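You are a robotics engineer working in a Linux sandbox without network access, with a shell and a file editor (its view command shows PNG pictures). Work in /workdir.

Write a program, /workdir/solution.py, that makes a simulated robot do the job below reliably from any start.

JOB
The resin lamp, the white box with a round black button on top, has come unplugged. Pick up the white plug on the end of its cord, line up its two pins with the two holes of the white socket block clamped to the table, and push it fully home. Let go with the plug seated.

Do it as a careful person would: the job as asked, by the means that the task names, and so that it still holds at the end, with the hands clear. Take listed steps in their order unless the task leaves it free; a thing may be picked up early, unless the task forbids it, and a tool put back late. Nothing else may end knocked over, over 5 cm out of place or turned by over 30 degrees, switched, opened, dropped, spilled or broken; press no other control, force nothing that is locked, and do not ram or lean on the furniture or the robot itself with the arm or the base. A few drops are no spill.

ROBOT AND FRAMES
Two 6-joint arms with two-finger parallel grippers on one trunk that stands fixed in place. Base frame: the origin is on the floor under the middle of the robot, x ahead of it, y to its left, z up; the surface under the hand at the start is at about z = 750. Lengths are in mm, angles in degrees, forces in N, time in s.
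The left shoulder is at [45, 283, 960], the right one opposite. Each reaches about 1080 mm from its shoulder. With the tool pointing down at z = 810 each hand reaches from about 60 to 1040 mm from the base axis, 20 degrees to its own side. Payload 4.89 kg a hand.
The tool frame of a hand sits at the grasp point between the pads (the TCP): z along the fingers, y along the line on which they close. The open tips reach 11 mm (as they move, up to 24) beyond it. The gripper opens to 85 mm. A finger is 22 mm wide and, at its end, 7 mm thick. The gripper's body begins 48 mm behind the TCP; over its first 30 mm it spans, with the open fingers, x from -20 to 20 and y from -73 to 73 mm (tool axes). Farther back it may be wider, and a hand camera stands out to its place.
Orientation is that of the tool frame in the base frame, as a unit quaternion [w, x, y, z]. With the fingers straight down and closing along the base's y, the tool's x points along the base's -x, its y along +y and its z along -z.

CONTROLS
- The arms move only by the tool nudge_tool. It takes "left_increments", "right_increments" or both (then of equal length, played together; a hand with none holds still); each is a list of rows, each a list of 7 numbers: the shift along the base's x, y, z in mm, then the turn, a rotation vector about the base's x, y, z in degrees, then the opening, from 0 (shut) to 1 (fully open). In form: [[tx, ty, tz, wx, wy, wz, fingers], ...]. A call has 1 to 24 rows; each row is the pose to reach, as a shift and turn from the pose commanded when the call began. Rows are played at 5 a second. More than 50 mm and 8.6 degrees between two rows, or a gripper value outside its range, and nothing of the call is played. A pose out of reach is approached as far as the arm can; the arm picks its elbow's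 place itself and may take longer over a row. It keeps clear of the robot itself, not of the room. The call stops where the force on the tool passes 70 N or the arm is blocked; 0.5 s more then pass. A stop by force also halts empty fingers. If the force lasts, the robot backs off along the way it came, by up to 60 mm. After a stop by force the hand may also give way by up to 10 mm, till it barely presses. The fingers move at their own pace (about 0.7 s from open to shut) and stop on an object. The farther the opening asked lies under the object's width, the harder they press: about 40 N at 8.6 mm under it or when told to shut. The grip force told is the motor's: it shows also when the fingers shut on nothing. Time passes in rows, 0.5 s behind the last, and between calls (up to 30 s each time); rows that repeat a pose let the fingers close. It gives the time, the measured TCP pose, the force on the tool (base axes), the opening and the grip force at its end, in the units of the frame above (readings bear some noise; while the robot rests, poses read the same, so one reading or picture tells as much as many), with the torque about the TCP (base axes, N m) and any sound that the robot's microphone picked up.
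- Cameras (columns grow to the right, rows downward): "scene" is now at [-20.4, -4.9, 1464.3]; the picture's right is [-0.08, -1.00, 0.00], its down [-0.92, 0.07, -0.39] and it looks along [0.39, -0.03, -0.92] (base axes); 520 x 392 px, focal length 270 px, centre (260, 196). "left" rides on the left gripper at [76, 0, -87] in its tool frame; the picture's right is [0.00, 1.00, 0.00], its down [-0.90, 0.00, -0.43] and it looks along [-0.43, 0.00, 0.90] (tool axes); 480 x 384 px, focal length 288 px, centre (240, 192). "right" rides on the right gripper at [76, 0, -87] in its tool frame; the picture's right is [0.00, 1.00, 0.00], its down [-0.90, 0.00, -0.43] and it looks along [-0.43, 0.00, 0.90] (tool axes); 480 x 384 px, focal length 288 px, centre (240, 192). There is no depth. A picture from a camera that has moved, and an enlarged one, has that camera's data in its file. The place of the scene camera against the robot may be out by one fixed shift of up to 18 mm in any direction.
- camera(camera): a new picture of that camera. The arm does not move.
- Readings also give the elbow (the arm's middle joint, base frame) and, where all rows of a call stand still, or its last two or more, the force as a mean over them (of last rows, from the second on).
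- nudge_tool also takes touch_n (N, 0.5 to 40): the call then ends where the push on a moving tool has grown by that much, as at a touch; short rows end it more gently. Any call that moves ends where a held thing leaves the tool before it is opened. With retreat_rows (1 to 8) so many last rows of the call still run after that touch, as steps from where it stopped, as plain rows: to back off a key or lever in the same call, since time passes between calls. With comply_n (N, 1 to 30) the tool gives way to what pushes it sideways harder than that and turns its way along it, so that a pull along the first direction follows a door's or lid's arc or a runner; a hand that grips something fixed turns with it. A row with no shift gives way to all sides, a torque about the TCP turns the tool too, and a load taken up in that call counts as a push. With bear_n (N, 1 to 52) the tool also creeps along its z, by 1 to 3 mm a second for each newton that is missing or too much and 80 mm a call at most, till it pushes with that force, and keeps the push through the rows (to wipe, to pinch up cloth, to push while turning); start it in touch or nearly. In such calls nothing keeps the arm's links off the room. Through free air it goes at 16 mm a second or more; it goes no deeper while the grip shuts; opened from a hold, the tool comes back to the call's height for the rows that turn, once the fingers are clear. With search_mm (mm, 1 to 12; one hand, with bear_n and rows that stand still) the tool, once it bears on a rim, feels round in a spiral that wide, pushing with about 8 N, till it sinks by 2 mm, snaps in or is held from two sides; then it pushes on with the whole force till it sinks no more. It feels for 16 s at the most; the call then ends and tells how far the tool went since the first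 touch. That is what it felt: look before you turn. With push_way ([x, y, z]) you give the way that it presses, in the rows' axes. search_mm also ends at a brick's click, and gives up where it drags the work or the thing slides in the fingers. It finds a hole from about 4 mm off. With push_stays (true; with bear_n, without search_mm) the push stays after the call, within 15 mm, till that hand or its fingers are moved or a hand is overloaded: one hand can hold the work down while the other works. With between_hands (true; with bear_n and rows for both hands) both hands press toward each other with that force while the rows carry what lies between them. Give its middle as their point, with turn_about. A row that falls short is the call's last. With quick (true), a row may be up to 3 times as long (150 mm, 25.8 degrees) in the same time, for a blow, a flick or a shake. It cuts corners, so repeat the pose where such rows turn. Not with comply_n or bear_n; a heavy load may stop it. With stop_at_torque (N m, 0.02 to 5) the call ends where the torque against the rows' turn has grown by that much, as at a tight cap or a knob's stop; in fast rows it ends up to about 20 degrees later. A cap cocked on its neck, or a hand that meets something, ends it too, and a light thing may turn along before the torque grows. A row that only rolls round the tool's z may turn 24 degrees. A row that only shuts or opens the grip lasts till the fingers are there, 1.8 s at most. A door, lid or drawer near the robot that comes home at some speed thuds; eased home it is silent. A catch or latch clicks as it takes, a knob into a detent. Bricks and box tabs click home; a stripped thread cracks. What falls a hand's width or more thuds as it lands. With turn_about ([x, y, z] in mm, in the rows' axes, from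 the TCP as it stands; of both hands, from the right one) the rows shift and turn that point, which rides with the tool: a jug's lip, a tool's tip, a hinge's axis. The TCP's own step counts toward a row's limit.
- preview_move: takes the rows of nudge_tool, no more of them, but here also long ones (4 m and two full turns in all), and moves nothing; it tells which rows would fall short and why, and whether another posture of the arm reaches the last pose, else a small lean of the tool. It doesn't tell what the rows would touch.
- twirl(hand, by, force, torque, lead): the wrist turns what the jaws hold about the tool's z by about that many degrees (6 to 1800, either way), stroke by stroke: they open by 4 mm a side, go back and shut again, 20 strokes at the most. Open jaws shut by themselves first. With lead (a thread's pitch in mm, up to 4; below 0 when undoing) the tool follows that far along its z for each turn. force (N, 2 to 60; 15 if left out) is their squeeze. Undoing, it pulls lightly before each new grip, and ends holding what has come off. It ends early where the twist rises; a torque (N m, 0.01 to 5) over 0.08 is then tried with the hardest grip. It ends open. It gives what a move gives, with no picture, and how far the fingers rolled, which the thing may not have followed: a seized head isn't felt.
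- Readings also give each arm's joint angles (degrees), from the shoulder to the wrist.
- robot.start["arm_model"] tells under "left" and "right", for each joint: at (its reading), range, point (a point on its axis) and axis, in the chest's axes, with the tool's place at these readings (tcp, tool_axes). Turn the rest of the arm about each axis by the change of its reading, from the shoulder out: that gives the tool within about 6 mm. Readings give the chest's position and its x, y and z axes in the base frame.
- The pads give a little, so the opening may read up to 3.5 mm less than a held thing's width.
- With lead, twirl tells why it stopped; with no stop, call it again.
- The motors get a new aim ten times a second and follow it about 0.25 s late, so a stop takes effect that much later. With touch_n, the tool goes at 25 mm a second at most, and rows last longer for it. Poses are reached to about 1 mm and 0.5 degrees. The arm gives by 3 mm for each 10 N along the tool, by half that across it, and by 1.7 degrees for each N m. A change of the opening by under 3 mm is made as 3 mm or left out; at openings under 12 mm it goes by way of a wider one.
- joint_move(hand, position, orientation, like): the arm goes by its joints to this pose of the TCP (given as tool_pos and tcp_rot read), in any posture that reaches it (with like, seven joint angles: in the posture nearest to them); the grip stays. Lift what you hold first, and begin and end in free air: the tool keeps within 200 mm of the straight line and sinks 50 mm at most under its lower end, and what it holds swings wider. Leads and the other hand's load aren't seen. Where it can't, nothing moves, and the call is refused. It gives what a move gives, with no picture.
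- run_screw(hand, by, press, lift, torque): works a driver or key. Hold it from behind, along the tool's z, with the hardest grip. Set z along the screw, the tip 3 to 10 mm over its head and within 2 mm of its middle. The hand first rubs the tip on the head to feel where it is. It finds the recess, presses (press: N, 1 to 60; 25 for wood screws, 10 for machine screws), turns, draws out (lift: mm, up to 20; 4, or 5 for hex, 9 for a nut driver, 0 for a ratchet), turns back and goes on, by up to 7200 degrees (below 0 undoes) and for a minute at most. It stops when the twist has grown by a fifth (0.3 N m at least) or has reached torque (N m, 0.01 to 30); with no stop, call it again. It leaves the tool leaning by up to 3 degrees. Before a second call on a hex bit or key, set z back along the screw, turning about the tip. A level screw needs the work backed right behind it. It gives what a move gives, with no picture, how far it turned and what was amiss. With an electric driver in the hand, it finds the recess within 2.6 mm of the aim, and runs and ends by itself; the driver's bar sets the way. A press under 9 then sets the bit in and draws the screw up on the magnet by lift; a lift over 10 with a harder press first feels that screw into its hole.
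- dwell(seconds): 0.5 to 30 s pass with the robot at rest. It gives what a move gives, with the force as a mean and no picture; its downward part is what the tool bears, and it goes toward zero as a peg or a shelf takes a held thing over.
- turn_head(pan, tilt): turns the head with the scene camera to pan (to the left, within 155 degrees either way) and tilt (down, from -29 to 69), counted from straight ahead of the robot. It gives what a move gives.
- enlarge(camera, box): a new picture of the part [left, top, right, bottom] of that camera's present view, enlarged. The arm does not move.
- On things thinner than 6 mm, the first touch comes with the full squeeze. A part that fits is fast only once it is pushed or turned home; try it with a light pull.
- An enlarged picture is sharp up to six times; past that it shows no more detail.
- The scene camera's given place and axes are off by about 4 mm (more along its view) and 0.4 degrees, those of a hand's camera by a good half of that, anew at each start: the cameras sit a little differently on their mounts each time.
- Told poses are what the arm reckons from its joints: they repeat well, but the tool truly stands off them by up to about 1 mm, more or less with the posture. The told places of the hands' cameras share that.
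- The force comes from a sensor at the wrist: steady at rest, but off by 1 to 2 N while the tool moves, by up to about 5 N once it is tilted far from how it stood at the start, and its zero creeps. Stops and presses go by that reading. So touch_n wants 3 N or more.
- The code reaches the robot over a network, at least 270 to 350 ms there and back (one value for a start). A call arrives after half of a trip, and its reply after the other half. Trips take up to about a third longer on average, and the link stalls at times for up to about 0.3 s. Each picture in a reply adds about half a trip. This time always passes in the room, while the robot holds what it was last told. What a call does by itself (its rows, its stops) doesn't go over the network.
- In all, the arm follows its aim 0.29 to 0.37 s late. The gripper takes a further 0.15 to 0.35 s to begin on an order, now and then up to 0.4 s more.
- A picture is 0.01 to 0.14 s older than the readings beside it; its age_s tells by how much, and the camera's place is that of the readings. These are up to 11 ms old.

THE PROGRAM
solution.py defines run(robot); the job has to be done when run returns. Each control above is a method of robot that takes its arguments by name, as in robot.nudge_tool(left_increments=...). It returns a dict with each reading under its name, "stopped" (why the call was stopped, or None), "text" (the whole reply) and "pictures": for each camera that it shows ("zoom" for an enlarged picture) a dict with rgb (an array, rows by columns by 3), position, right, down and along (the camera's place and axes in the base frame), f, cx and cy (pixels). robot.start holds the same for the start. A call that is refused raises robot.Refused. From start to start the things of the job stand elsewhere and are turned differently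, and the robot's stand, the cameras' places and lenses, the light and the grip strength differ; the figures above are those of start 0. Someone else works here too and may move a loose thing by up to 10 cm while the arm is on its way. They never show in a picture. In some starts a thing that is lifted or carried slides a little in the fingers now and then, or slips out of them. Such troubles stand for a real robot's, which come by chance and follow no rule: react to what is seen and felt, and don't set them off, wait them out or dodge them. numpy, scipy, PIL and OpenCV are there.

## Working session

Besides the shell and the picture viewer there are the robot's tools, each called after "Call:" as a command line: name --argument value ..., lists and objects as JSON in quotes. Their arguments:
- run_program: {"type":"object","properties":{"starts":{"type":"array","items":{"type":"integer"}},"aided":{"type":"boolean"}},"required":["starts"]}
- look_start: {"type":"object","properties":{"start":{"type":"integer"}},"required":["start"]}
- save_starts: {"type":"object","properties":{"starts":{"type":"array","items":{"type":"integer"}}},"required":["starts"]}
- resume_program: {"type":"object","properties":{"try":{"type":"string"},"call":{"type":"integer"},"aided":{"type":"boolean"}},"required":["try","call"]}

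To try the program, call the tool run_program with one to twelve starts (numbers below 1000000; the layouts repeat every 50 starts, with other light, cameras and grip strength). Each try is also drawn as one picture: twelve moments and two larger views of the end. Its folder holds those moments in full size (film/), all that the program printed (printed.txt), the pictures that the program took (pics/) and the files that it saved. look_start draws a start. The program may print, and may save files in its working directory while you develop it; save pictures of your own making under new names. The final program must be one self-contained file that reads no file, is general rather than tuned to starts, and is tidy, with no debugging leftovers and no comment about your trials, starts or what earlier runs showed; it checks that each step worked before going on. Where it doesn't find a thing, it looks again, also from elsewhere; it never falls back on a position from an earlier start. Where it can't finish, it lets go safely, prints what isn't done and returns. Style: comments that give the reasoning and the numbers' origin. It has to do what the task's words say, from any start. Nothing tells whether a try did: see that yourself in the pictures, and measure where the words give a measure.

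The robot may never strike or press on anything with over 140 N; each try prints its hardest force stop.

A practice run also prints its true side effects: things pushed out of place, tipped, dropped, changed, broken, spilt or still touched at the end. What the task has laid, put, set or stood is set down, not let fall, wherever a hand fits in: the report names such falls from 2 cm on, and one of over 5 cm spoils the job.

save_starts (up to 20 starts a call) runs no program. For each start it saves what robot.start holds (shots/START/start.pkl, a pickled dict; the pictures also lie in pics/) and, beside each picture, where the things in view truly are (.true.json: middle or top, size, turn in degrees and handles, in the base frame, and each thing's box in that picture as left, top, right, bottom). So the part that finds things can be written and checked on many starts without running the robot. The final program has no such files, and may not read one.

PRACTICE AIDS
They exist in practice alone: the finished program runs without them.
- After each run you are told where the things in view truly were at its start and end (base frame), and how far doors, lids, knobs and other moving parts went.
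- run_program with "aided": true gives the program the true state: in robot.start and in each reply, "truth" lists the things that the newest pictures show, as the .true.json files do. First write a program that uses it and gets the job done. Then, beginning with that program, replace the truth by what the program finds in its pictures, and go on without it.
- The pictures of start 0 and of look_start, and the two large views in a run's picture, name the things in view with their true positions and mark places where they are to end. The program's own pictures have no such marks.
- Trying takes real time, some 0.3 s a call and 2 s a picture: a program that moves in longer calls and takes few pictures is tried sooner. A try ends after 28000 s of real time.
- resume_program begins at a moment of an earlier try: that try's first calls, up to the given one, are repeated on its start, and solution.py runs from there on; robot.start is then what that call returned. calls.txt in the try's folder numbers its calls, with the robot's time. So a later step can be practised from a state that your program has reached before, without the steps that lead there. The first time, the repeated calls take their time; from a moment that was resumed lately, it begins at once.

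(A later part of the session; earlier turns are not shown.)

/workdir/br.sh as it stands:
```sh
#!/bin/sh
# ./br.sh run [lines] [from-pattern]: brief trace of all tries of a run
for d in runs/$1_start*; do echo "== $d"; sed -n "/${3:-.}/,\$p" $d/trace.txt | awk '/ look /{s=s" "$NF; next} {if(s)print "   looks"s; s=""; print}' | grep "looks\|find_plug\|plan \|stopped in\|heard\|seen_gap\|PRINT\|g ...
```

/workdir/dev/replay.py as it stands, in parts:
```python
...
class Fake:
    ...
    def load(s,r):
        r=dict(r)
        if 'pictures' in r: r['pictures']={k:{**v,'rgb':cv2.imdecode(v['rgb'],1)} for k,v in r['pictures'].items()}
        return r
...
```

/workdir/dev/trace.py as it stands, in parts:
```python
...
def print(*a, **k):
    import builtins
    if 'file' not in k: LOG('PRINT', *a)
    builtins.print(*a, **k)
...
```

Call:
run_program --starts '[0,2,5,10,19,26]'

```text
start 0: the program ran to its end; ended at 247 s after 130 calls; force stops 0; side effects: none; picture: runs/022_start0/film.png
truly, at the start (base frame, mm): resin lamp plug middle [513.0, -11.0, 771.0], turned -123.0 degrees; socket middle [355.0, 10.0, 782.0], turned 90.0 degrees; clay roller crank middle [684.0, 143.0, 874.0], turned to 0.0 degrees (shut 0.0, open 360.0); resin lamp button middle [490.0, -190.0, 843.0], slid to -0.0 (shut 0.0, open 2.0); back roller middle [656.0, 95.0, 855.0], turned to 0.0 degrees (shut 0.0, open 360.0); resin lamp middle [455.0, -240.0, 795.0], turned 90.0 degrees; resin pot lid middle [578.0, -359.0, 779.0], turned 90.0 degrees; resin lamp drawer middle [492.0, -240.0, 774.0], slid to 0.0 (shut 0.0, open 100.0); resin pot middle [578.0, -359.0, 765.0], turned 90.0 degrees; rinsing cup middle [725.0, -322.0, 788.0], turned 90.0 degrees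; green paint pot lid middle [601.0, -419.0, 779.0], turned 90.0 degrees; green paint pot middle [601.0, -419.0, 765.0], turned 90.0 degrees; sponge middle [665.0, -85.0, 766.0]; yellow clay ball middle [684.0, -400.0, 763.0]; banding wheel plate middle [435.0, -465.0, 800.0], turned to -0.0 degrees (shut 0.0, open 360.0); blue paint pot lid middle [572.0, -488.0, 779.0], turned 90.0 degrees
truly, at the end (base frame, mm): resin lamp plug middle [355.0, 10.0, 796.0], turned 90.0 degrees; socket middle [355.0, 10.0, 782.0], turned 90.0 degrees; resin lamp cord middle [397.0, -51.0, 771.0]; paint brush middle [391.0, -606.0, 837.0], turned 90.0 degrees; paint brush middle [426.0, -635.0, 837.0], turned 90.0 degrees; paint brush middle [384.0, -650.0, 838.0], turned 91.0 degrees; resin lamp button middle [490.0, -190.0, 843.0], slid to -0.0 (shut 0.0, open 2.0); brush cup middle [400.0, -630.0, 795.0], turned 90.0 degrees; resin lamp middle [455.0, -240.0, 795.0], turned 90.0 degrees; banding wheel plate middle [435.0, -465.0, 800.0], turned to -0.0 degrees (shut 0.0, open 360.0); ball modelling tool middle [587.0, -734.0, 825.0], turned 116.0 degrees; cone modelling tool middle [597.0, -727.0, 826.0], turned 129.0 degrees; resin lamp drawer middle [492.0, -240.0, 774.0], slid to 0.0 (shut 0.0, open 100.0); yellow paint pot lid middle [585.0, -600.0, 779.0], turned 90.0 degrees; banding wheel middle [435.0, -465.0, 770.0], turned 90.0 degrees; blue paint pot lid middle [572.0, -488.0, 779.0], turned 90.0 degrees
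truly, parts that move: clay roller crank turns from 0 (shut) to 360 (open) degrees: 0 at the start, 0 to 0 on the way, 0 at the end; resin lamp button slides from 0 (shut) to 2 (open) mm: -0 at the start, -0 to -0 on the way, -0 at the end; back roller turns from 0 (shut) to 360 (open) degrees: 0 at the start, 0 to 0 on the way, 0 at the end; resin lamp drawer slides from 0 (shut) to 100 (open) mm: 0 at the start, 0 to 0 on the way, 0 at the end; banding wheel plate turns from 0 (shut) to 360 (open) degrees: -0 at the start, -0 to -0 on the way, -0 at the end
Starting over: injected slip.
The plug is home.

start 2: the program ran to its end; ended at 210 s after 112 calls; force stops 0; side effects: none; picture: runs/022_start2/film.png
truly, at the start (base frame, mm): resin lamp plug middle [402.0, -93.0, 771.0], turned -135.0 degrees; socket middle [255.0, 10.0, 782.0], turned 90.0 degrees; clay roller crank middle [584.0, 143.0, 874.0], turned to 0.0 degrees (shut 0.0, open 360.0); back roller middle [556.0, 95.0, 855.0], turned to 0.0 degrees (shut 0.0, open 360.0); rinsing cup middle [625.0, -322.0, 788.0], turned 90.0 degrees; resin pot lid middle [478.0, -359.0, 779.0], turned 90.0 degrees; resin lamp button middle [390.0, -190.0, 843.0], slid to -0.0 (shut 0.0, open 2.0); green paint pot lid middle [501.0, -419.0, 779.0], turned 90.0 degrees; yellow clay ball middle [584.0, -400.0, 763.0]; green paint pot middle [501.0, -419.0, 765.0], turned 90.0 degrees; clay disc middle [690.0, -370.0, 754.0], turned 90.0 degrees; sponge middle [565.0, -85.0, 766.0]; resin lamp middle [355.0, -240.0, 795.0], turned 90.0 degrees; blue paint pot lid middle [472.0, -488.0, 779.0], turned 90.0 degrees; clay disc middle [690.0, -440.0, 754.0], turned 90.0 degrees; resin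 lamp drawer middle [392.0, -240.0, 774.0], slid to 0.0 (shut 0.0, open 100.0)
truly, at the end (base frame, mm): resin lamp plug middle [255.0, 10.0, 795.0], turned 90.0 degrees; socket middle [255.0, 10.0, 782.0], turned 90.0 degrees; resin lamp cord middle [295.0, -70.0, 793.0]; paint brush middle [326.0, -634.0, 837.0], turned 90.0 degrees; paint brush middle [291.0, -606.0, 837.0], turned 90.0 degrees; resin lamp button middle [390.0, -190.0, 843.0], slid to -0.0 (shut 0.0, open 2.0); paint brush middle [284.0, -649.0, 838.0], turned 91.0 degrees; cone modelling tool middle [497.0, -727.0, 826.0], turned 129.0 degrees; ball modelling tool middle [488.0, -734.0, 825.0], turned 116.0 degrees; resin lamp middle [355.0, -240.0, 795.0], turned 90.0 degrees; yellow paint pot lid middle [485.0, -600.0, 779.0], turned 90.0 degrees; brush cup middle [300.0, -630.0, 795.0], turned 90.0 degrees; banding wheel plate middle [335.0, -465.0, 800.0], turned to -0.0 degrees (shut 0.0, open 360.0); red paint pot lid middle [512.0, -542.0, 779.0], turned 90.0 degrees; glass tool jar middle [490.0, -739.0, 809.0], turned 111.0 degrees; yellow paint pot middle [485.0, -600.0, 765.0], turned 90.0 degrees
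truly, parts that move: clay roller crank turns from 0 (shut) to 360 (open) degrees: 0 at the start, 0 to 0 on the way, 0 at the end; back roller turns from 0 (shut) to 360 (open) degrees: 0 at the start, 0 to 0 on the way, 0 at the end; resin lamp button slides from 0 (shut) to 2 (open) mm: -0 at the start, -0 to -0 on the way, -0 at the end; resin lamp drawer slides from 0 (shut) to 100 (open) mm: 0 at the start, 0 to 0 on the way, 0 at the end; banding wheel plate turns from 0 (shut) to 360 (open) degrees: -0 at the start, -0 to -0 on the way, -0 at the end
Starting over: injected slip.
The plug is home.

start 5: the program ran to its end; ended at 320 s after 177 calls; force stops 0; side effects: none; picture: runs/022_start5/film.png
truly, at the start (base frame, mm): resin lamp plug middle [358.0, 28.0, 768.0], turned -91.0 degrees; socket middle [305.0, 110.0, 782.0], turned 90.0 degrees; resin lamp button middle [440.0, -90.0, 843.0], slid to -0.0 (shut 0.0, open 2.0); clay roller crank middle [634.0, 243.0, 874.0], turned to 0.0 degrees (shut 0.0, open 360.0); resin lamp middle [405.0, -140.0, 795.0], turned 90.0 degrees; resin lamp drawer middle [442.0, -140.0, 774.0], slid to 0.0 (shut 0.0, open 100.0); sponge middle [615.0, 15.0, 766.0]; resin pot lid middle [528.0, -259.0, 779.0], turned 90.0 degrees; rinsing cup middle [675.0, -222.0, 788.0], turned 90.0 degrees; back roller middle [606.0, 195.0, 855.0], turned to 0.0 degrees (shut 0.0, open 360.0); resin pot middle [528.0, -259.0, 765.0], turned 90.0 degrees; green paint pot lid middle [551.0, -319.0, 779.0], turned 90.0 degrees; yellow clay ball middle [634.0, -300.0, 763.0]; green paint pot middle [551.0, -319.0, 765.0], turned 90.0 degrees; pink polymer clay slab middle [740.0, 20.0, 754.0], turned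 96.0 degrees; resin lamp cord middle [313.0, -3.0, 779.0]
truly, at the end (base frame, mm): resin lamp plug middle [305.0, 110.0, 796.0], turned 90.0 degrees; socket middle [305.0, 110.0, 782.0], turned 90.0 degrees; resin lamp cord middle [365.0, 27.0, 822.0]; paint brush middle [376.0, -535.0, 837.0], turned 90.0 degrees; paint brush middle [334.0, -550.0, 838.0], turned 91.0 degrees; paint brush middle [341.0, -506.0, 837.0], turned 90.0 degrees; ball modelling tool middle [537.0, -634.0, 825.0], turned 116.0 degrees; resin lamp button middle [440.0, -90.0, 843.0], slid to -0.0 (shut 0.0, open 2.0); cone modelling tool middle [547.0, -627.0, 826.0], turned 129.0 degrees; brush cup middle [350.0, -530.0, 795.0], turned 90.0 degrees; glass tool jar middle [540.0, -639.0, 809.0], turned 111.0 degrees; resin lamp middle [405.0, -140.0, 795.0], turned 90.0 degrees; yellow paint pot lid middle [535.0, -500.0, 779.0], turned 90.0 degrees; short white cord middle [417.0, -705.0, 751.0]; small paint pot lid middle [454.0, -729.0, 760.0], turned 90.0 degrees; white cord middle [405.0, -717.0, 751.0]
truly, parts that move: resin lamp button slides from 0 (shut) to 2 (open) mm: -0 at the start, -0 to -0 on the way, -0 at the end; clay roller crank turns from 0 (shut) to 360 (open) degrees: 0 at the start, 0 to 0 on the way, 0 at the end; resin lamp drawer slides from 0 (shut) to 100 (open) mm: 0 at the start, 0 to 0 on the way, 0 at the end; back roller turns from 0 (shut) to 360 (open) degrees: 0 at the start, 0 to 0 on the way, 0 at the end; banding wheel plate turns from 0 (shut) to 360 (open) degrees: -0 at the start, -0 to -0 on the way, -0 at the end
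Starting over: the plug slipped out of the fingers.
Starting over: the plug did not go fully home.
The plug is home.

start 10: the program ran to its end; ended at 208 s after 116 calls; force stops 0; side effects: none; picture: runs/022_start10/film.png
truly, at the start (base frame, mm): resin lamp plug middle [533.0, 42.0, 771.0], turned -165.0 degrees; socket middle [305.0, 60.0, 782.0], turned 90.0 degrees; clay roller crank middle [634.0, 193.0, 874.0], turned to 0.0 degrees (shut 0.0, open 360.0); resin lamp button middle [440.0, -140.0, 843.0], slid to -0.0 (shut 0.0, open 2.0); back roller middle [606.0, 145.0, 855.0], turned to 0.0 degrees (shut 0.0, open 360.0); resin lamp middle [405.0, -190.0, 795.0], turned 90.0 degrees; sponge middle [615.0, -35.0, 766.0]; resin lamp drawer middle [442.0, -190.0, 774.0], slid to 0.0 (shut 0.0, open 100.0); resin lamp cord middle [449.0, 21.0, 762.0]; rinsing cup middle [675.0, -272.0, 788.0], turned 90.0 degrees; resin pot lid middle [528.0, -309.0, 779.0], turned 90.0 degrees; resin pot middle [528.0, -309.0, 765.0], turned 90.0 degrees; pink polymer clay slab middle [740.0, -30.0, 754.0], turned 96.0 degrees; green paint pot lid middle [551.0, -369.0, 779.0], turned 90.0 degrees; yellow clay ball middle [634.0, -350.0, 763.0]; green paint pot middle [551.0, -369.0, 765.0], turned 90.0 degrees
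truly, at the end (base frame, mm): resin lamp plug middle [305.0, 60.0, 796.0], turned 90.0 degrees; socket middle [305.0, 60.0, 782.0], turned 90.0 degrees; resin lamp cord middle [394.0, 9.0, 769.0]; paint brush middle [376.0, -585.0, 837.0], turned 90.0 degrees; paint brush middle [334.0, -600.0, 838.0], turned 91.0 degrees; paint brush middle [341.0, -556.0, 837.0], turned 90.0 degrees; brush cup middle [350.0, -580.0, 795.0], turned 90.0 degrees; ball modelling tool middle [537.0, -684.0, 825.0], turned 116.0 degrees; resin lamp middle [411.0, -185.0, 795.0], turned 86.0 degrees; glass tool jar middle [540.0, -689.0, 809.0], turned 111.0 degrees; yellow paint pot lid middle [535.0, -550.0, 779.0], turned 90.0 degrees; banding wheel plate middle [385.0, -415.0, 800.0], turned to -0.0 degrees (shut 0.0, open 360.0); resin lamp drawer middle [448.0, -188.0, 774.0], slid to 0.0 (shut 0.0, open 100.0); yellow paint pot middle [535.0, -550.0, 765.0], turned 90.0 degrees; red paint pot lid middle [562.0, -492.0, 779.0], turned 90.0 degrees; blue paint pot lid middle [522.0, -438.0, 779.0], turned 90.0 degrees
truly, parts that move: clay roller crank turns from 0 (shut) to 360 (open) degrees: 0 at the start, 0 to 0 on the way, 0 at the end; resin lamp button slides from 0 (shut) to 2 (open) mm: -0 at the start, -0 to -0 on the way, -0 at the end; back roller turns from 0 (shut) to 360 (open) degrees: 0 at the start, 0 to 0 on the way, 0 at the end; resin lamp drawer slides from 0 (shut) to 100 (open) mm: 0 at the start, 0 to 0 on the way, 0 at the end; banding wheel plate turns from 0 (shut) to 360 (open) degrees: -0 at the start, -0 to -0 on the way, -0 at the end
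Starting over: injected slip.
The plug is home.

start 19: the program ran to its end; ended at 532 s after 289 calls; force stops 0; side effects: none; picture: runs/022_start19/film.png
truly, at the start (base frame, mm): resin lamp plug middle [498.0, 34.0, 767.0], turned 120.0 degrees; socket middle [305.0, 110.0, 782.0], turned 90.0 degrees; clay roller crank middle [634.0, 243.0, 874.0], turned to 0.0 degrees (shut 0.0, open 360.0); resin lamp button middle [440.0, -90.0, 843.0], slid to -0.0 (shut 0.0, open 2.0); back roller middle [606.0, 195.0, 855.0], turned to 0.0 degrees (shut 0.0, open 360.0); sponge middle [615.0, 15.0, 766.0]; resin lamp middle [405.0, -140.0, 795.0], turned 90.0 degrees; resin lamp drawer middle [442.0, -140.0, 774.0], slid to 0.0 (shut 0.0, open 100.0); resin lamp cord middle [461.0, 46.0, 759.0]; rinsing cup middle [675.0, -222.0, 788.0], turned 90.0 degrees; resin pot lid middle [528.0, -259.0, 779.0], turned 90.0 degrees; resin pot middle [528.0, -259.0, 765.0], turned 90.0 degrees; pink polymer clay slab middle [740.0, 20.0, 754.0], turned 96.0 degrees; green paint pot lid middle [551.0, -319.0, 779.0], turned 90.0 degrees; yellow clay ball middle [634.0, -300.0, 763.0]; green paint pot middle [551.0, -319.0, 765.0], turned 90.0 degrees
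truly, at the end (base frame, mm): resin lamp plug middle [305.0, 110.0, 796.0], turned -90.0 degrees; socket middle [305.0, 110.0, 782.0], turned 90.0 degrees; resin lamp cord middle [264.0, 51.0, 799.0]; resin lamp button middle [400.0, -41.0, 843.0], slid to -0.0 (shut 0.0, open 2.0); paint brush middle [376.0, -535.0, 837.0], turned 90.0 degrees; paint brush middle [334.0, -550.0, 838.0], turned 91.0 degrees; resin lamp middle [377.0, -98.0, 795.0], turned 103.0 degrees; paint brush middle [341.0, -506.0, 837.0], turned 90.0 degrees; resin lamp drawer middle [413.0, -90.0, 774.0], slid to 0.0 (shut 0.0, open 100.0); ball modelling tool middle [537.0, -634.0, 825.0], turned 116.0 degrees; cone modelling tool middle [547.0, -627.0, 826.0], turned 129.0 degrees; brush cup middle [350.0, -530.0, 795.0], turned 90.0 degrees; glass tool jar middle [540.0, -639.0, 809.0], turned 111.0 degrees; yellow paint pot lid middle [535.0, -500.0, 779.0], turned 90.0 degrees; short white cord middle [417.0, -705.0, 751.0]; small paint pot lid middle [454.0, -729.0, 760.0], turned 90.0 degrees
truly, parts that move: clay roller crank turns from 0 (shut) to 360 (open) degrees: 0 at the start, 0 to 0 on the way, 0 at the end; resin lamp button slides from 0 (shut) to 2 (open) mm: -0 at the start, -0 to -0 on the way, -0 at the end; back roller turns from 0 (shut) to 360 (open) degrees: 0 at the start, 0 to 0 on the way, 0 at the end; resin lamp drawer slides from 0 (shut) to 100 (open) mm: 0 at the start, 0 to 0 on the way, 0 at the end; banding wheel plate turns from 0 (shut) to 360 (open) degrees: -0 at the start, -0 to -0 on the way, -0 at the end
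Starting over: the fingers met something on the way to the plug.
Starting over: the fingers met something on the way to the plug.
Starting over: the cord or something else held the plug back.
Starting over: injected slip.
The plug is home.

start 26: the program ran to its end; ended at 325 s after 183 calls; force stops 0; side effects: none; picture: runs/022_start26/film.png
truly, at the start (base frame, mm): resin lamp plug middle [322.0, 142.0, 771.0], turned 48.0 degrees; socket middle [305.0, 60.0, 782.0], turned 90.0 degrees; back roller middle [606.0, 145.0, 855.0], turned to 0.0 degrees (shut 0.0, open 360.0); resin lamp button middle [440.0, -140.0, 843.0], slid to -0.0 (shut 0.0, open 2.0); clay roller crank middle [634.0, 193.0, 874.0], turned to 0.0 degrees (shut 0.0, open 360.0); sponge middle [615.0, -35.0, 766.0]; resin lamp middle [405.0, -190.0, 795.0], turned 90.0 degrees; resin lamp drawer middle [442.0, -190.0, 774.0], slid to 0.0 (shut 0.0, open 100.0); pink polymer clay slab middle [740.0, -30.0, 754.0], turned 96.0 degrees; resin lamp cord middle [350.0, 7.0, 763.0]; rinsing cup middle [675.0, -272.0, 788.0], turned 90.0 degrees; resin pot lid middle [528.0, -309.0, 779.0], turned 90.0 degrees; resin pot middle [528.0, -309.0, 765.0], turned 90.0 degrees
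truly, at the end (base frame, mm): resin lamp plug middle [305.0, 60.0, 796.0], turned 90.0 degrees; socket middle [305.0, 60.0, 782.0], turned 90.0 degrees; resin lamp cord middle [350.0, -2.0, 769.0]; paint brush middle [376.0, -585.0, 837.0], turned 90.0 degrees; paint brush middle [334.0, -600.0, 838.0], turned 91.0 degrees; paint brush middle [341.0, -556.0, 837.0], turned 90.0 degrees; resin lamp button middle [440.0, -140.0, 843.0], slid to -0.0 (shut 0.0, open 2.0); brush cup middle [350.0, -580.0, 795.0], turned 90.0 degrees; ball modelling tool middle [537.0, -684.0, 825.0], turned 116.0 degrees; resin lamp middle [405.0, -190.0, 795.0], turned 90.0 degrees; glass tool jar middle [540.0, -689.0, 809.0], turned 111.0 degrees; yellow paint pot lid middle [535.0, -550.0, 779.0], turned 90.0 degrees; resin lamp drawer middle [442.0, -190.0, 774.0], slid to 0.0 (shut 0.0, open 100.0); banding wheel plate middle [385.0, -415.0, 800.0], turned to -0.0 degrees (shut 0.0, open 360.0); yellow paint pot middle [535.0, -550.0, 765.0], turned 90.0 degrees; red paint pot lid middle [562.0, -492.0, 779.0], turned 90.0 degrees
truly, parts that move: back roller turns from 0 (shut) to 360 (open) degrees: 0 at the start, 0 to 0 on the way, 0 at the end; resin lamp button slides from 0 (shut) to 2 (open) mm: -0 at the start, -0 to -0 on the way, -0 at the end; clay roller crank turns from 0 (shut) to 360 (open) degrees: 0 at the start, 0 to 0 on the way, 0 at the end; resin lamp drawer slides from 0 (shut) to 100 (open) mm: 0 at the start, 0 to 0 on the way, 0 at the end; banding wheel plate turns from 0 (shut) to 360 (open) degrees: -0 at the start, -0 to -0 on the way, -0 at the end
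Starting over: the plug slipped out of the fingers.
Starting over: the plug did not go fully home.
The plug is home.
```

```bash
cd /workdir && ./br.sh 022 40 | sed -n '/start19/,/start2$/p' | cut -c1-190; for s in 5 26; do echo == $s; grep -n "PRINT\|seen_gap\|plan " runs/022_start$s/trace.txt | cut -c1-170; done
```

```text
== runs/022_start19
 looks 0.98
 60.8 found [503.7 36.9 772.9] hd119.4 z[32.1 18. ] 0.98
 60.8 plan caught False 318 bulge -185 w 36.0 58.0 cost 6.0 25.4 tips [ 0. -3. -5.2] pick [ -4.8 8.7 -150.6] place [-0. 30. 0.1] cord -180 True
 77.2 #43 l 7 {'touch_n': 6} [510.2 40.8 818.5] F [0.1 -0.2 0.4] w 58.3 0.1 STOP5 touch
 77.2 PRINT Starting over: the fingers met something on the way to the plug.
 looks 0.99
 118.2 found [503.6 37. 773.1] hd119.5 z[32.1 18.2] 0.98
 118.2 plan caught False 312 bulge -185 w 36.0 58.0 cost 13.0 25.4 tips [ 0. 4. -5.2] pick [ -5. 8.7 -150.5] place [-0. 30. 0.1] cord -180 True
 135.4 #75 l 7 {'touch_n': 6} [504.0 37.0 810.9] F [0.2 -0.3 -0.1] w 58.3 0.1 STOP6 touch
 135.4 PRINT Starting over: the fingers met something on the way to the plug.
 looks 0.99
 176.0 found [503.6 36.8 773. ] hd119.0 z[32.4 17.4] 0.98
 176.0 plan caught False 312 bulge -186 w 36.0 58.0 cost 10.0 0.0 tips [ 0. -4.6 -3.9] pick [ 5.4 -8.5 -151.1] place [ 19.3 32.7 -30.9] cord 149 False
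 210.2 #115 l 8 {'touch_n': 5} [513.5 31.2 794.1] F [-1.5 -0.1 0.9] w 36.0 40.1 STOP8 touch
 looks 0.98
 250.1 found [493.8 49.5 772.8] hd179.7 z[ 1.2 37.2] 0.98
 250.1 plan caught False 312 bulge -130 w 36.0 58.0 cost 0.0 0.0 tips [ 0. 0. -6.] pick [-40.5 1.3 -89.9] place [-0. -0. 0.1] cord -180 True
 294.4 #154 l 5 {'touch_n': 7} [334.1 79.5 860.6] F [-1.0 0.0 -1.7] w 36.5 40.2 STOP4 the arm was blocked (hand on something outside); the command ['the left wrist leant 
 294.4 grip 0.59 slid [-0.9 -6.2 18.8] [80.8 -4.5 -0.3] tips [ 31.2 -34.4 43.7] tilt [-4.8 10. ] hd -88.2 
 296.8 grip 0.69 slid [-0.8 -6.7 21.8] [89.7 0.2 0.6] tips [ 39.2 -32.4 57.7] tilt [-13.5 6.1] hd -90.0 
 299.1 #158 l 4 {'touch_n': 7} [329.6 79.2 875.7] F [-2.5 -0.9 -1.6] w 36.5 39.8 STOP3 the arm was blocked; the commanded pose is now the measured ['the left wrist leant 
 301.4 grip 0.66 slid [-0.7 -6.6 22.4] [89.7 -0.6 -0.1] tips [ 33.6 -32.2 69.7] tilt [-9.8 5.2] hd -89.8 
 303.6 #162 l 3 {'touch_n': 7} [326.2 79.2 888.9] F [-1.1 0.3 -3.0] w 36.5 39.7 STOP2 the arm was blocked (hand on something outside); the command ['the left wrist leant 
 303.6 grip 0.62 slid [-0.9 -6.8 21.8] [91.2 -2.2 -1.9] tips [ 28.7 -32.6 72.9] tilt [-8. 5.5] hd -89.8 
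 306.1 grip 0.69 slid [-0.7 -6.6 23.2] [86.9 -0.2 -0.3] tips [ 28.3 -31.4 84.6] tilt [-3.7 3.2] hd -89.9 
 311.0 #168 l 7 {'touch_n': 10} [313.8 82.5 897.4] F [-2.7 -1.2 -1.4] w 36.5 39.8 STOP2 the arm was blocked (hand on something outside); the command ['the left wrist lean
 311.0 PRINT Starting over: the cord or something else held the plug back.
 315.1 #171 l 13 {'touch_n': 10} [330.6 79.2 898.2] F [-2.0 0.0 -2.5] w 36.5 40.3 STOP2 the arm was blocked; the commanded pose is now the measured ['the left wrist leant
 316.6 #172 l 22 {'touch_n': 5} [332.6 78.8 894.1] F [-1.1 1.9 -2.5] w 36.0 40.0 STOP4 the arm was blocked (hand on something outside); the command ['the left wrist leant
 318.3 #173 l 22 {'touch_n': 5} [334.4 76.7 889.5] F [-2.6 0.2 -1.8] w 36.0 39.3 STOP4 the arm was blocked (hand on something outside); the command ['the left wrist leant
 319.9 #174 l 22 {'touch_n': 5} [336.1 75.3 884.6] F [-1.9 0.0 -0.3] w 36.0 39.4 STOP5 the arm was blocked (hand on something outside); the command ['the left wrist leant
 321.5 #175 l 22 {'touch_n': 5} [337.1 73.1 878.9] F [-2.3 -0.8 -1.1] w 36.0 40.2 STOP4 the arm was blocked (hand on something outside); the command ['the left wrist lean
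 323.2 #176 l 22 {'touch_n': 5} [338.0 71.2 871.7] F [-2.1 -0.1 -1.2] w 36.0 40.6 STOP5 the arm was blocked (hand on something outside); the command ['the left wrist lean
 324.9 #177 l 21 {'touch_n': 5} [339.1 69.5 864.2] F [-0.8 1.2 -2.5] w 36.0 39.4 STOP4 the arm was blocked; the commanded pose is now the measured ['the left wrist leant 
 looks 0.47 0.35 0.65 1.0
 365.7 found [401.9 65.9 769.8] hd154.8 z[ 49. -21.7] 0.96
 365.7 plan caught True 42 bulge 15 w 40.0 48.0 cost 29.0 110.0 tips [16.1 0. -5. ] pick [ 15.6 36. -24.2] place [-30. -0. -89.9] cord 0 True
 414.7 #226 l 10 {'touch_n': 7} [304.9 137.8 832.5] F [0.9 -0.9 -0.8] w 40.1 39.2 STOP10 touch
 414.7 PRINT INJECT slip
 417.8 PRINT Starting over: injected slip.
== runs/022_start2
== 5
4:  58.2 plan caught False 318 bulge -108 w 40.0 62.0 cost 12.5 40.8 tips [18.9  0.  -1.2] pick [-17.4 -32.9 -96.4] place [15.  -0.  89.9] cord 0 True
12:  83.8 PRINT Starting over: the plug slipped out of the fingers.
15: 123.2 plan caught False 318 bulge -115 w 40.0 54.0 cost 16.5 17.4 tips [-18.9   0.   -1.2] pick [ 13.2 -33.4 -91.3] place [-15.    0.   89.9] cord 0 True
38: 179.7 PRINT INJECT stuck
40: 184.6 seen_gap 12.68
42: 184.6 seen_gap 13.26
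44: 184.6 seen_gap 13.3
45: 184.6 PRINT Starting over: the plug did not go fully home.
57: 240.3 plan caught False 270 bulge 57 w 36.0 58.0 cost 0.0 0.0 tips [ 0.  0. -6.] pick [  -1.    -1.4 -180.1] place [   0.    -0.  -180.1] cord 0 True
87: 307.1 seen_gap -0.34
88: 307.1 PRINT The plug is home.
== 26
4:  59.1 plan caught True 108 bulge 31 w 40.0 62.0 cost 8.0 0.0 tips [17.4  0.  -6. ] pick [ 0.2  0.6 47.8] place [ 0.  -0.  90.1] cord 0 True
12:  92.4 PRINT Starting over: the plug slipped out of the fingers.
15: 128.1 plan caught True 108 bulge 30 w 40.0 62.0 cost 8.0 0.0 tips [17.4  0.  -6. ] pick [ 2.  -2.6 45.9] place [ 0.  -0.  90.1] cord 0 True
45: 191.7 PRINT INJECT stuck
47: 196.2 seen_gap 12.88
49: 196.2 seen_gap 12.87
51: 196.2 seen_gap 12.89
52: 196.2 PRINT Starting over: the plug did not go fully home.
68: 258.7 plan caught True 54 bulge 4 w 36.0 58.0 cost 0.0 0.0 tips [ 0.  0. -6.] pick [  -0.5   -1.3 -180. ] place [   0.    -0.  -179.9] cord 0 True
93: 312.4 seen_gap -0.31
94: 312.4 PRINT The plug is home.
```

View /workdir/runs/022_start19/film.png

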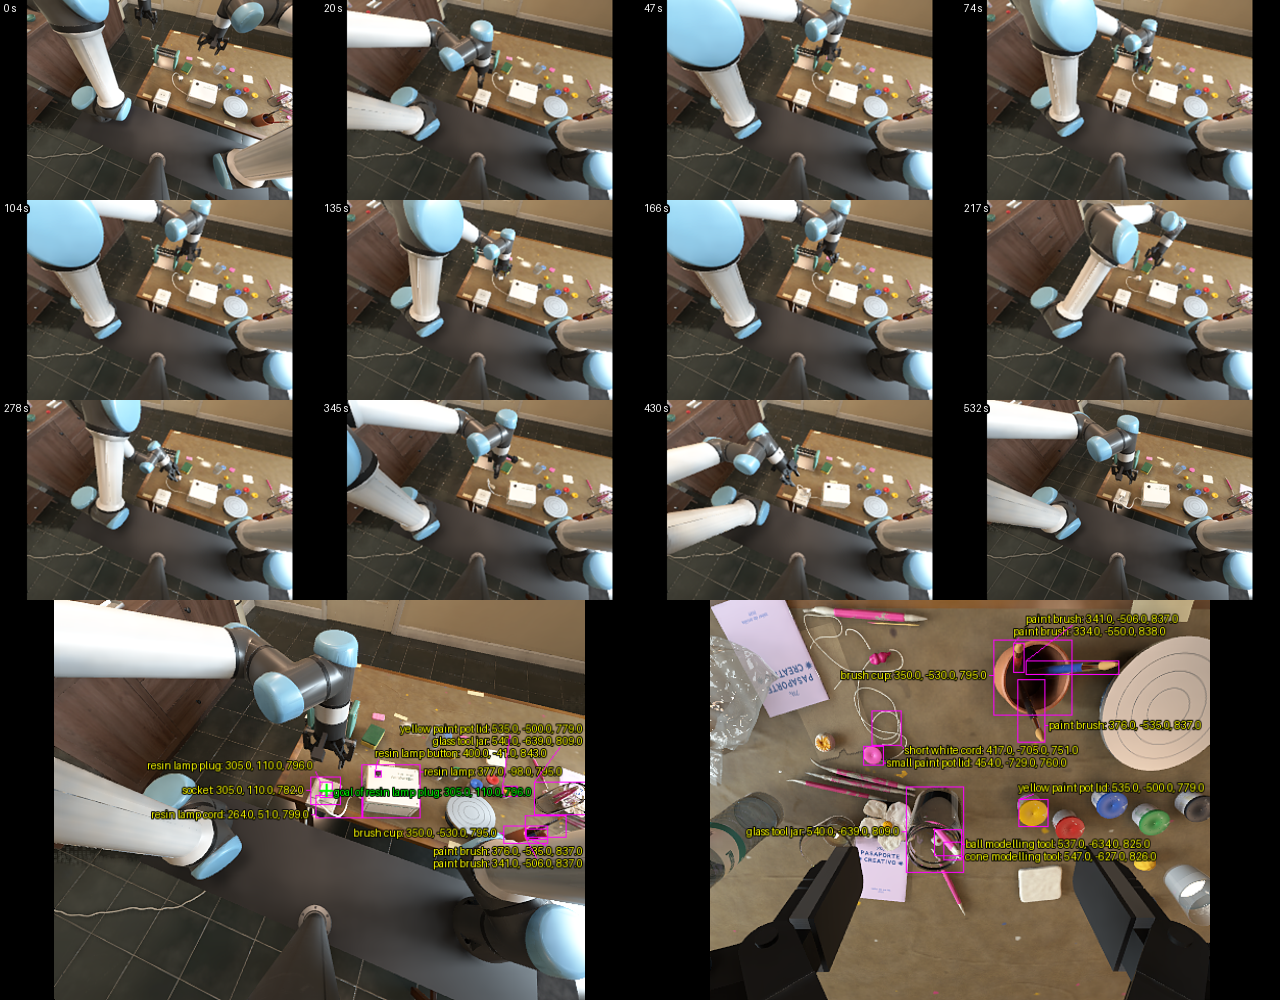

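```bash
cd /workdir && grep "#154\|#43 \|#75 " runs/022_start19/trace.txt | cut -c1-600; grep -c "leant" runs/0{15,16,18,20,22}_*/trace.txt | grep -v ":0"; python - <<'EOF'
import pickle
R=pickle.load(open('runs/022_start19/replies.pkl','rb'))
for k in (43,75,150,154):
    print(k,R[k][0],R[k][2]['text'][:1000].replace('\n',' | ')); print()
EOF
sed -n '/250.1/,/294.4/p' runs/022_start19/trace.txt | cut -c1-200 | head -20; for s in 5 26; do sed -n '4,12p' runs/022_start$s/trace.txt | cut -c1-200; done
```

```text
  77.2   #43 l 7 {'touch_n': 6} [510.2, 40.8, 818.5] F [0.1, -0.2, 0.4] T [0.02, 0.0, 0.01] w 58.3 0.1 stopped in row 5 (left hand): the force on the tool changed by as much as was asked; the c 
 135.4   #75 l 7 {'touch_n': 6} [504.0, 37.0, 810.9] F [0.2, -0.3, -0.1] T [0.02, 0.02, 0.0] w 58.3 0.1 stopped in row 6 (left hand): the force on the tool changed by as much as was asked; the c 
 294.4   #154 l 5 {'touch_n': 7} [334.1, 79.5, 860.6] F [-1.0, 0.0, -1.7] T [-0.09, -0.01, 0.18] w 36.5 40.2 stopped in row 4 (left hand): the arm was blocked (hand on something outside); the command ['the left wrist leant on something, up to 22 N']
runs/022_start19/trace.txt:16
43 nudge_tool clock: 77.2 | left_tool_pos: [510.2, 40.8, 818.5] | left_tcp_rot: [0.022, 0.963, 0.255, -0.085] | left_ft_force: [0.1, -0.2, 0.4] | left_wrist_torque: [0.02, 0.0, 0.01] | left_gripper_width: 58.3 | left_gripper_force: 0.1 | left_joint angles: [23.6, 28.4, 0.0, 104.3, 126.7, 82.1, -127.1] | left_elbow: [243.1, 332.1, 1333.9] | right_tool_pos: [404.7, -602.8, 1079.9] | right_tcp_rot: [0.0, 0.0, 1.0, 0.0] | right_ft_force: [0.1, 0.9, 0.1] | right_wrist_torque: [-0.11, 0.0, 0.0] | right_gripper_width: 85.2 | right_gripper_force: 0.1 | right_joint angles: [-48.1, -16.8, 0.0, 113.4, 96.6, 89.9, -48.1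] | right_elbow: [-16.8, -323.9, 1366.9] | left joints allow a turn about the tool's z of: [40.0, -300.0] | chest position: [-0.1, -0.1, 960.1] | chest axes: [[1.0, 0.0, -0.0001], [0.0, 1.0, 0.0], [0.0001, 0.0, 1.0]] | head pan, tilt: [20.1, 65.4] | stopped in row 5 (left hand): the force on the tool changed by as much as was asked; the commanded pose now lies on the row's line, as far along as the tool got

75 nudge_tool clock: 135.4 | left_tool_pos: [504.0, 37.0, 810.9] | left_tcp_rot: [0.024, 0.963, 0.255, -0.082] | left_ft_force: [0.2, -0.3, -0.1] | left_wrist_torque: [0.02, 0.02, 0.0] | left_gripper_width: 58.3 | left_gripper_force: 0.1 | left_joint angles: [24.2, 28.8, 0.0, 105.5, 128.6, 82.0, -126.6] | left_elbow: [244.1, 330.1, 1332.9] | right_tool_pos: [404.8, -602.9, 1079.8] | right_tcp_rot: [0.0, 0.0, 1.0, 0.0] | right_ft_force: [0.1, 0.5, 0.5] | right_wrist_torque: [-0.08, 0.02, 0.0] | right_gripper_width: 85.2 | right_gripper_force: 0.0 | right_joint angles: [-48.1, -16.8, 0.0, 113.4, 96.6, 89.9, -48.1] | right_elbow: [-16.8, -323.9, 1366.9] | left joints allow a turn about the tool's z of: [40.0, -300.0] | chest position: [-0.1, -0.1, 960.1] | chest axes: [[1.0, 0.0, -0.0001], [0.0, 1.0, 0.0], [0.0001, 0.0, 1.0]] | head pan, tilt: [20.1, 65.4] | stopped in row 6 (left hand): the force on the tool changed by as much as was asked; the commanded pose now lies on the row's line, as far along as the tool got

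150 enlarge 2.11 times; it has an f, cx and cy of its own

154 nudge_tool clock: 294.4 | left_tool_pos: [334.1, 79.5, 860.6] | left_tcp_rot: [-0.615, 0.039, 0.786, -0.044] | left_ft_force: [-1.0, 0.0, -1.7] | left_wrist_torque: [-0.09, -0.01, 0.18] | left_gripper_width: 36.5 | left_gripper_force: 40.2 | left_joint angles: [20.7, 41.2, 0.0, 91.3, 57.4, 68.8, -1.4] | left_elbow: [319.0, 314.9, 1280.0] | right_tool_pos: [404.6, -602.9, 1079.9] | right_tcp_rot: [0.001, 0.0, 1.0, 0.0] | right_ft_force: [0.0, 0.5, -0.3] | right_wrist_torque: [-0.09, -0.02, 0.01] | right_gripper_width: 85.2 | right_gripper_force: 0.0 | right_joint angles: [-48.1, -16.8, 0.0, 113.4, 96.6, 89.9, -48.1] | right_elbow: [-16.8, -323.9, 1366.9] | left joints allow a turn about the tool's z of: [170.0, -170.0] | the left wrist leant on something, up to 22 N | chest position: [-0.2, -0.1, 960.1] | chest axes: [[1.0, 0.0, 0.0], [0.0, 1.0, 0.0], [0.0, 0.0, 1.0]] | head pan, tilt: [20.1, 65.4] | stops so far: 1 | stopped in row 4 (left hand): the arm was blocked (hand on something outside); the commanded pose is now the measured one

 250.1 find_plug [494.7  48.5 776.9] [493.8  49.5 772.8] hd179.7 z[ 1.2 37.2] 0.98
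 250.1 plan caught False 312 bulge -130 w 36.0 58.0 cost 0.0 0.0 tips [ 0.  0. -6.] pick [-40.5   1.3 -89.9] place [-0.  -0.   0.1] cord -180 True
 273.4   #146 l 10 {'touch_n': 6} [495.2, 99.7, 831.3] F [0.6, 0.8, 0.7] T [-0.03, 0.07, -0.02] w 58.1 0.0  
 273.4   fit plug_outlines 0.95 [0.  0.8 0.8] 
 277.5   #148 l 7 {'touch_n': 6} [493.9, 61.4, 786.9] F [0.5, 0.5, 0.8] T [0.03, 0.05, -0.03] w 58.1 0.0  
 279.4   #149 l 1 {} [494.0, 61.4, 787.0] F [1.1, 0.4, 0.9] T [0.01, 0.09, -0.07] w 36.0 40.0  
 279.4 grip 0.92 slid [-0.5  0.  -0.8] [0.7 0.1 0.1] tips [188.7 -81.1 -42.6] tilt [ 0.2 37.8] hd -179.9 
 284.6   #151 l 7 {'touch_n': 7} [494.0, 61.3, 870.2] F [0.7, 0.2, -0.8] T [-0.02, 0.04, -0.03] w 36.0 39.6  
 284.6 grip 0.74 slid [-0.6 -4.1 16.1] [82.2 -1.8 -0.4] tips [188.2 -72.7  90.7] tilt [ 1.3 48.2] hd 178.3 
 292.3   #153 l 22 {'touch_n': 7} [354.1, 76.2, 862.8] F [-1.2, -0.5, -1.8] T [-0.05, -0.07, 0.12] w 36.5 39.5  
 294.4   #154 l 5 {'touch_n': 7} [334.1, 79.5, 860.6] F [-1.0, 0.0, -1.7] T [-0.09, -0.01, 0.18] w 36.5 40.2 stopped in row 4 (left hand): the arm was blocked (hand on something outside); the command 
  58.2 plan caught False 318 bulge -108 w 40.0 62.0 cost 12.5 40.8 tips [18.9  0.  -1.2] pick [-17.4 -32.9 -96.4] place [15.  -0.  89.9] cord 0 True
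  74.6   #41 l 9 {'touch_n': 6} [308.5, 32.0, 840.9] F [-0.4, -0.4, 1.1] T [0.11, 0.01, 0.05] w 62.4 0.1  
  74.6   fit plug_outlines 0.98 [-1.2  1.   0.5] 
  78.6   #43 l 7 {'touch_n': 6} [339.1, 15.8, 793.4] F [-0.5, 0.3, 0.8] T [0.0, -0.02, -0.01] w 62.4 0.1  
  81.0   #44 l 1 {} [339.0, 15.9, 793.5] F [-0.8, 0.0, 3.6] T [0.03, -0.08, -0.01] w 40.0 43.4  
  81.0 grip 0.83 slid [-0.3 -0.7 -0.2] [1.5 0.1 0.1] tips [ 63.8 -82.3 -42.3] tilt [-33.8   2.3] hd -92.3 
  83.8   #46 l 7 {'touch_n': 7} [339.1, 15.8, 826.7] F [-1.0, -0.3, -0.2] T [0.05, -0.16, 0.04] w 0.0 16.0 stopped in row 3 (left hand): the held thing left the tool; the commanded pose is now the  
  83.8   move fell short left [49.   0.1]
  83.8 PRINT Starting over: the plug slipped out of the fingers.
  59.1 plan caught True 108 bulge 31 w 40.0 62.0 cost 8.0 0.0 tips [17.4  0.  -6. ] pick [ 0.2  0.6 47.8] place [ 0.  -0.  90.1] cord 0 True
  82.8   #42 l 8 {'touch_n': 6} [335.8, 154.5, 857.6] F [0.3, 0.2, 0.1] T [-0.02, 0.06, 0.03] w 62.4 0.0  
  82.8   fit plug_outlines 0.98 [-0.1 -0.3  1.1] 
  86.9   #44 l 7 {'touch_n': 6} [334.8, 154.8, 798.0] F [-0.1, -0.2, -0.3] T [0.03, 0.02, 0.0] w 62.4 0.1  
  89.1   #45 l 1 {} [334.7, 155.0, 798.4] F [-0.4, -0.1, -0.6] T [0.0, -0.04, 0.02] w 40.0 43.6  
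  89.1 grip 0.97 slid [-0.1 -0.9 -0.1] [ 1.1 -0.2 -0.4] tips [ 16.4  81.4 -41.8] tilt [ 1.5 -0.6] hd 47.3 
  92.4   #47 l 5 {'touch_n': 14} [334.8, 154.8, 835.6] F [-0.2, 0.2, -0.4] T [-0.06, -0.02, 0.0] w 2.0 2.3 stopped in row 4 (left hand): the held thing left the tool; the commanded pose is now the  
  92.4   move fell short left [10.8  0.2]
  92.4 PRINT Starting over: the plug slipped out of the fingers.
```

```bash
cd /workdir && cat dev/pics.py; ls runs | grep "start19\|start69\|start119"; for d in runs/01[3-6]_start19 runs/01[3-6]_start69 runs/020_start19; do [ -f $d/trace.txt ] && (echo $d; grep "plan \|PRINT" $d/trace.txt | cut -c1-180); done; grep -n "enlarge\|camera" runs/022_start19/calls.txt | sed -n '20,24p;92,100p' | cut -c1-100
```

```text
"""python dev/pics.py folder call call ...: montage of the pictures of those calls (from replies.pkl)"""
import pickle,sys,cv2,numpy as np
L=pickle.load(open('runs/'+sys.argv[1]+'/replies.pkl','rb')); ims=[]
if len(sys.argv)==2: print([(i,n[0],k.get('camera','')[:1]) for i,(n,k,r) in enumerate(L) if r.get('pictures')][:80]); sys.exit()
for a in sys.argv[2:]:
    i,_,c=a.partition(':'); P=L[int(i)][2]['pictures']; im=cv2.imdecode(P[c or list(P)[0]]['rgb'],1)[:,:,::-1]
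    im=cv2.resize(im,(420,336),interpolation=cv2.INTER_AREA); cv2.putText(im,a,(4,16),0,.6,(0,255,255),2); ims.append(im)
while len(ims)%3: ims.append(ims[0]*0)
cv2.imwrite('pics/a.png',np.vstack([np.hstack(ims[i:i+3]) for i in range(0,len(ims),3)]))
007_start19
013_start19
016_start69
022_start19
runs/013_start19
  60.0 plan caught False 318 bulge -185 w 36.0 58.0 cost 24.0 0.0 tips [ 1.   4.9 -5.6] pick [  -1.1   21.8 -155.8] place [-9.6 20.1 -1.8] cord -180 True
 133.8 PRINT The plug is home.
runs/016_start69
  57.0 plan caught False 318 bulge -186 w 36.0 58.0 cost 13.0 19.2 tips [ 0.   4.  -5.2] pick [  -4.4    9.4 -150.7] place [-0.1 30.   0.2] cord -180 True
 115.9 PRINT The plug is home.
32:32 54.8 s enlarge
34:34 57.9 s camera
36:36 61.1 s camera
37:37 61.7 s enlarge
42:42 74.4 s enlarge
200:200 359.8 s enlarge
202:202 362.9 s camera
204:204 366.1 s camera
205:205 366.6 s enlarge
211:211 383.3 s enlarge
214:214 390.1 s enlarge
216:216 395.5 s enlarge
218:218 399.7 s enlarge
221:221 407.7 s enlarge
```

```bash
cd /workdir && python dev/pics.py 022_start19; python dev/pics.py 022_start19 27 30 37 42 43 75 149 151 152
```

```text
[(0, 's', ''), (2, 'c', 's'), (3, 'e', 's'), (5, 'c', 'l'), (6, 'e', 'l'), (8, 'c', 'l'), (9, 'e', 'l'), (11, 'c', 'l'), (12, 'e', 'l'), (14, 'c', 'l'), (15, 'e', 'l'), (18, 'c', 'l'), (19, 'e', 'l'), (21, 'c', 'l'), (22, 'e', 'l'), (24, 'c', 'l'), (26, 'c', 'l'), (27, 'e', 'l'), (29, 'c', 'l'), (31, 'c', 'l'), (32, 'e', 'l'), (34, 'c', 'l'), (36, 'c', 'l'), (37, 'e', 'l'), (42, 'e', 'l'), (50, 'c', 'l'), (51, 'e', 'l'), (53, 'c', 'l'), (54, 'e', 'l'), (56, 'c', 'l'), (58, 'c', 'l'), (59, 'e', 'l'), (61, 'c', 'l'), (63, 'c', 'l'), (64, 'e', 'l'), (66, 'c', 'l'), (68, 'c', 'l'), (69, 'e', 'l'), (74, 'e', 'l'), (82, 'c', 'l'), (83, 'e', 'l'),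 (85, 'c', 'l'), (86, 'e', 'l'), (88, 'c', 'l'), (90, 'c', 'l'), (91, 'e', 'l'), (93, 'c', 'l'), (95, 'c', 'l'), (96, 'e', 'l'), (98, 'c', 'l'), (100, 'c', 'l'), (101, 'e', 'l'), (106, 'e', 'l'), (109, 'e', 'l'), (111, 'e', 'l'), (114, 'e', 'l'), (123, 'c', 'l'), (124, 'e', 'l'), (126, 'c', 'l'), (127, 'e', 'l'), (129, 'c', 'l'), (131, 'c', 'l'), (132, 'e', 'l'), (134, 'c', 'l'), (136, 'c', 'l'), (137, 'e', 'l'), (139, 'c', 'l'), (141, 'c', 'l'), (142, 'e', 'l'), (147, 'e', 'l'), (150, 'e', 'l'), (152, 'e', 'l'), (155, 'e', 'l'), (157, 'e', 'l'), (159, 'e', 'l'), (161, 'e', 'l'), (163, 'e', 'l'), (165, 'e', 'l'), (167, 'e', 'l'), (169, 'e', 'l')]Traceback (most recent call last):
  File "/workdir/dev/pics.py", line 6, in <module>
    i,_,c=a.partition(':'); P=L[int(i)][2]['pictures']; im=cv2.imdecode(P[c or list(P)[0]]['rgb'],1)[:,:,::-1]
                                                                               ~~~~~~~^^^
IndexError: list index out of range
```

```bash
cd /workdir && python dev/pics.py 022_start19 21 26 31 36 32 42 147 150 152
```

```text
(no output)
```

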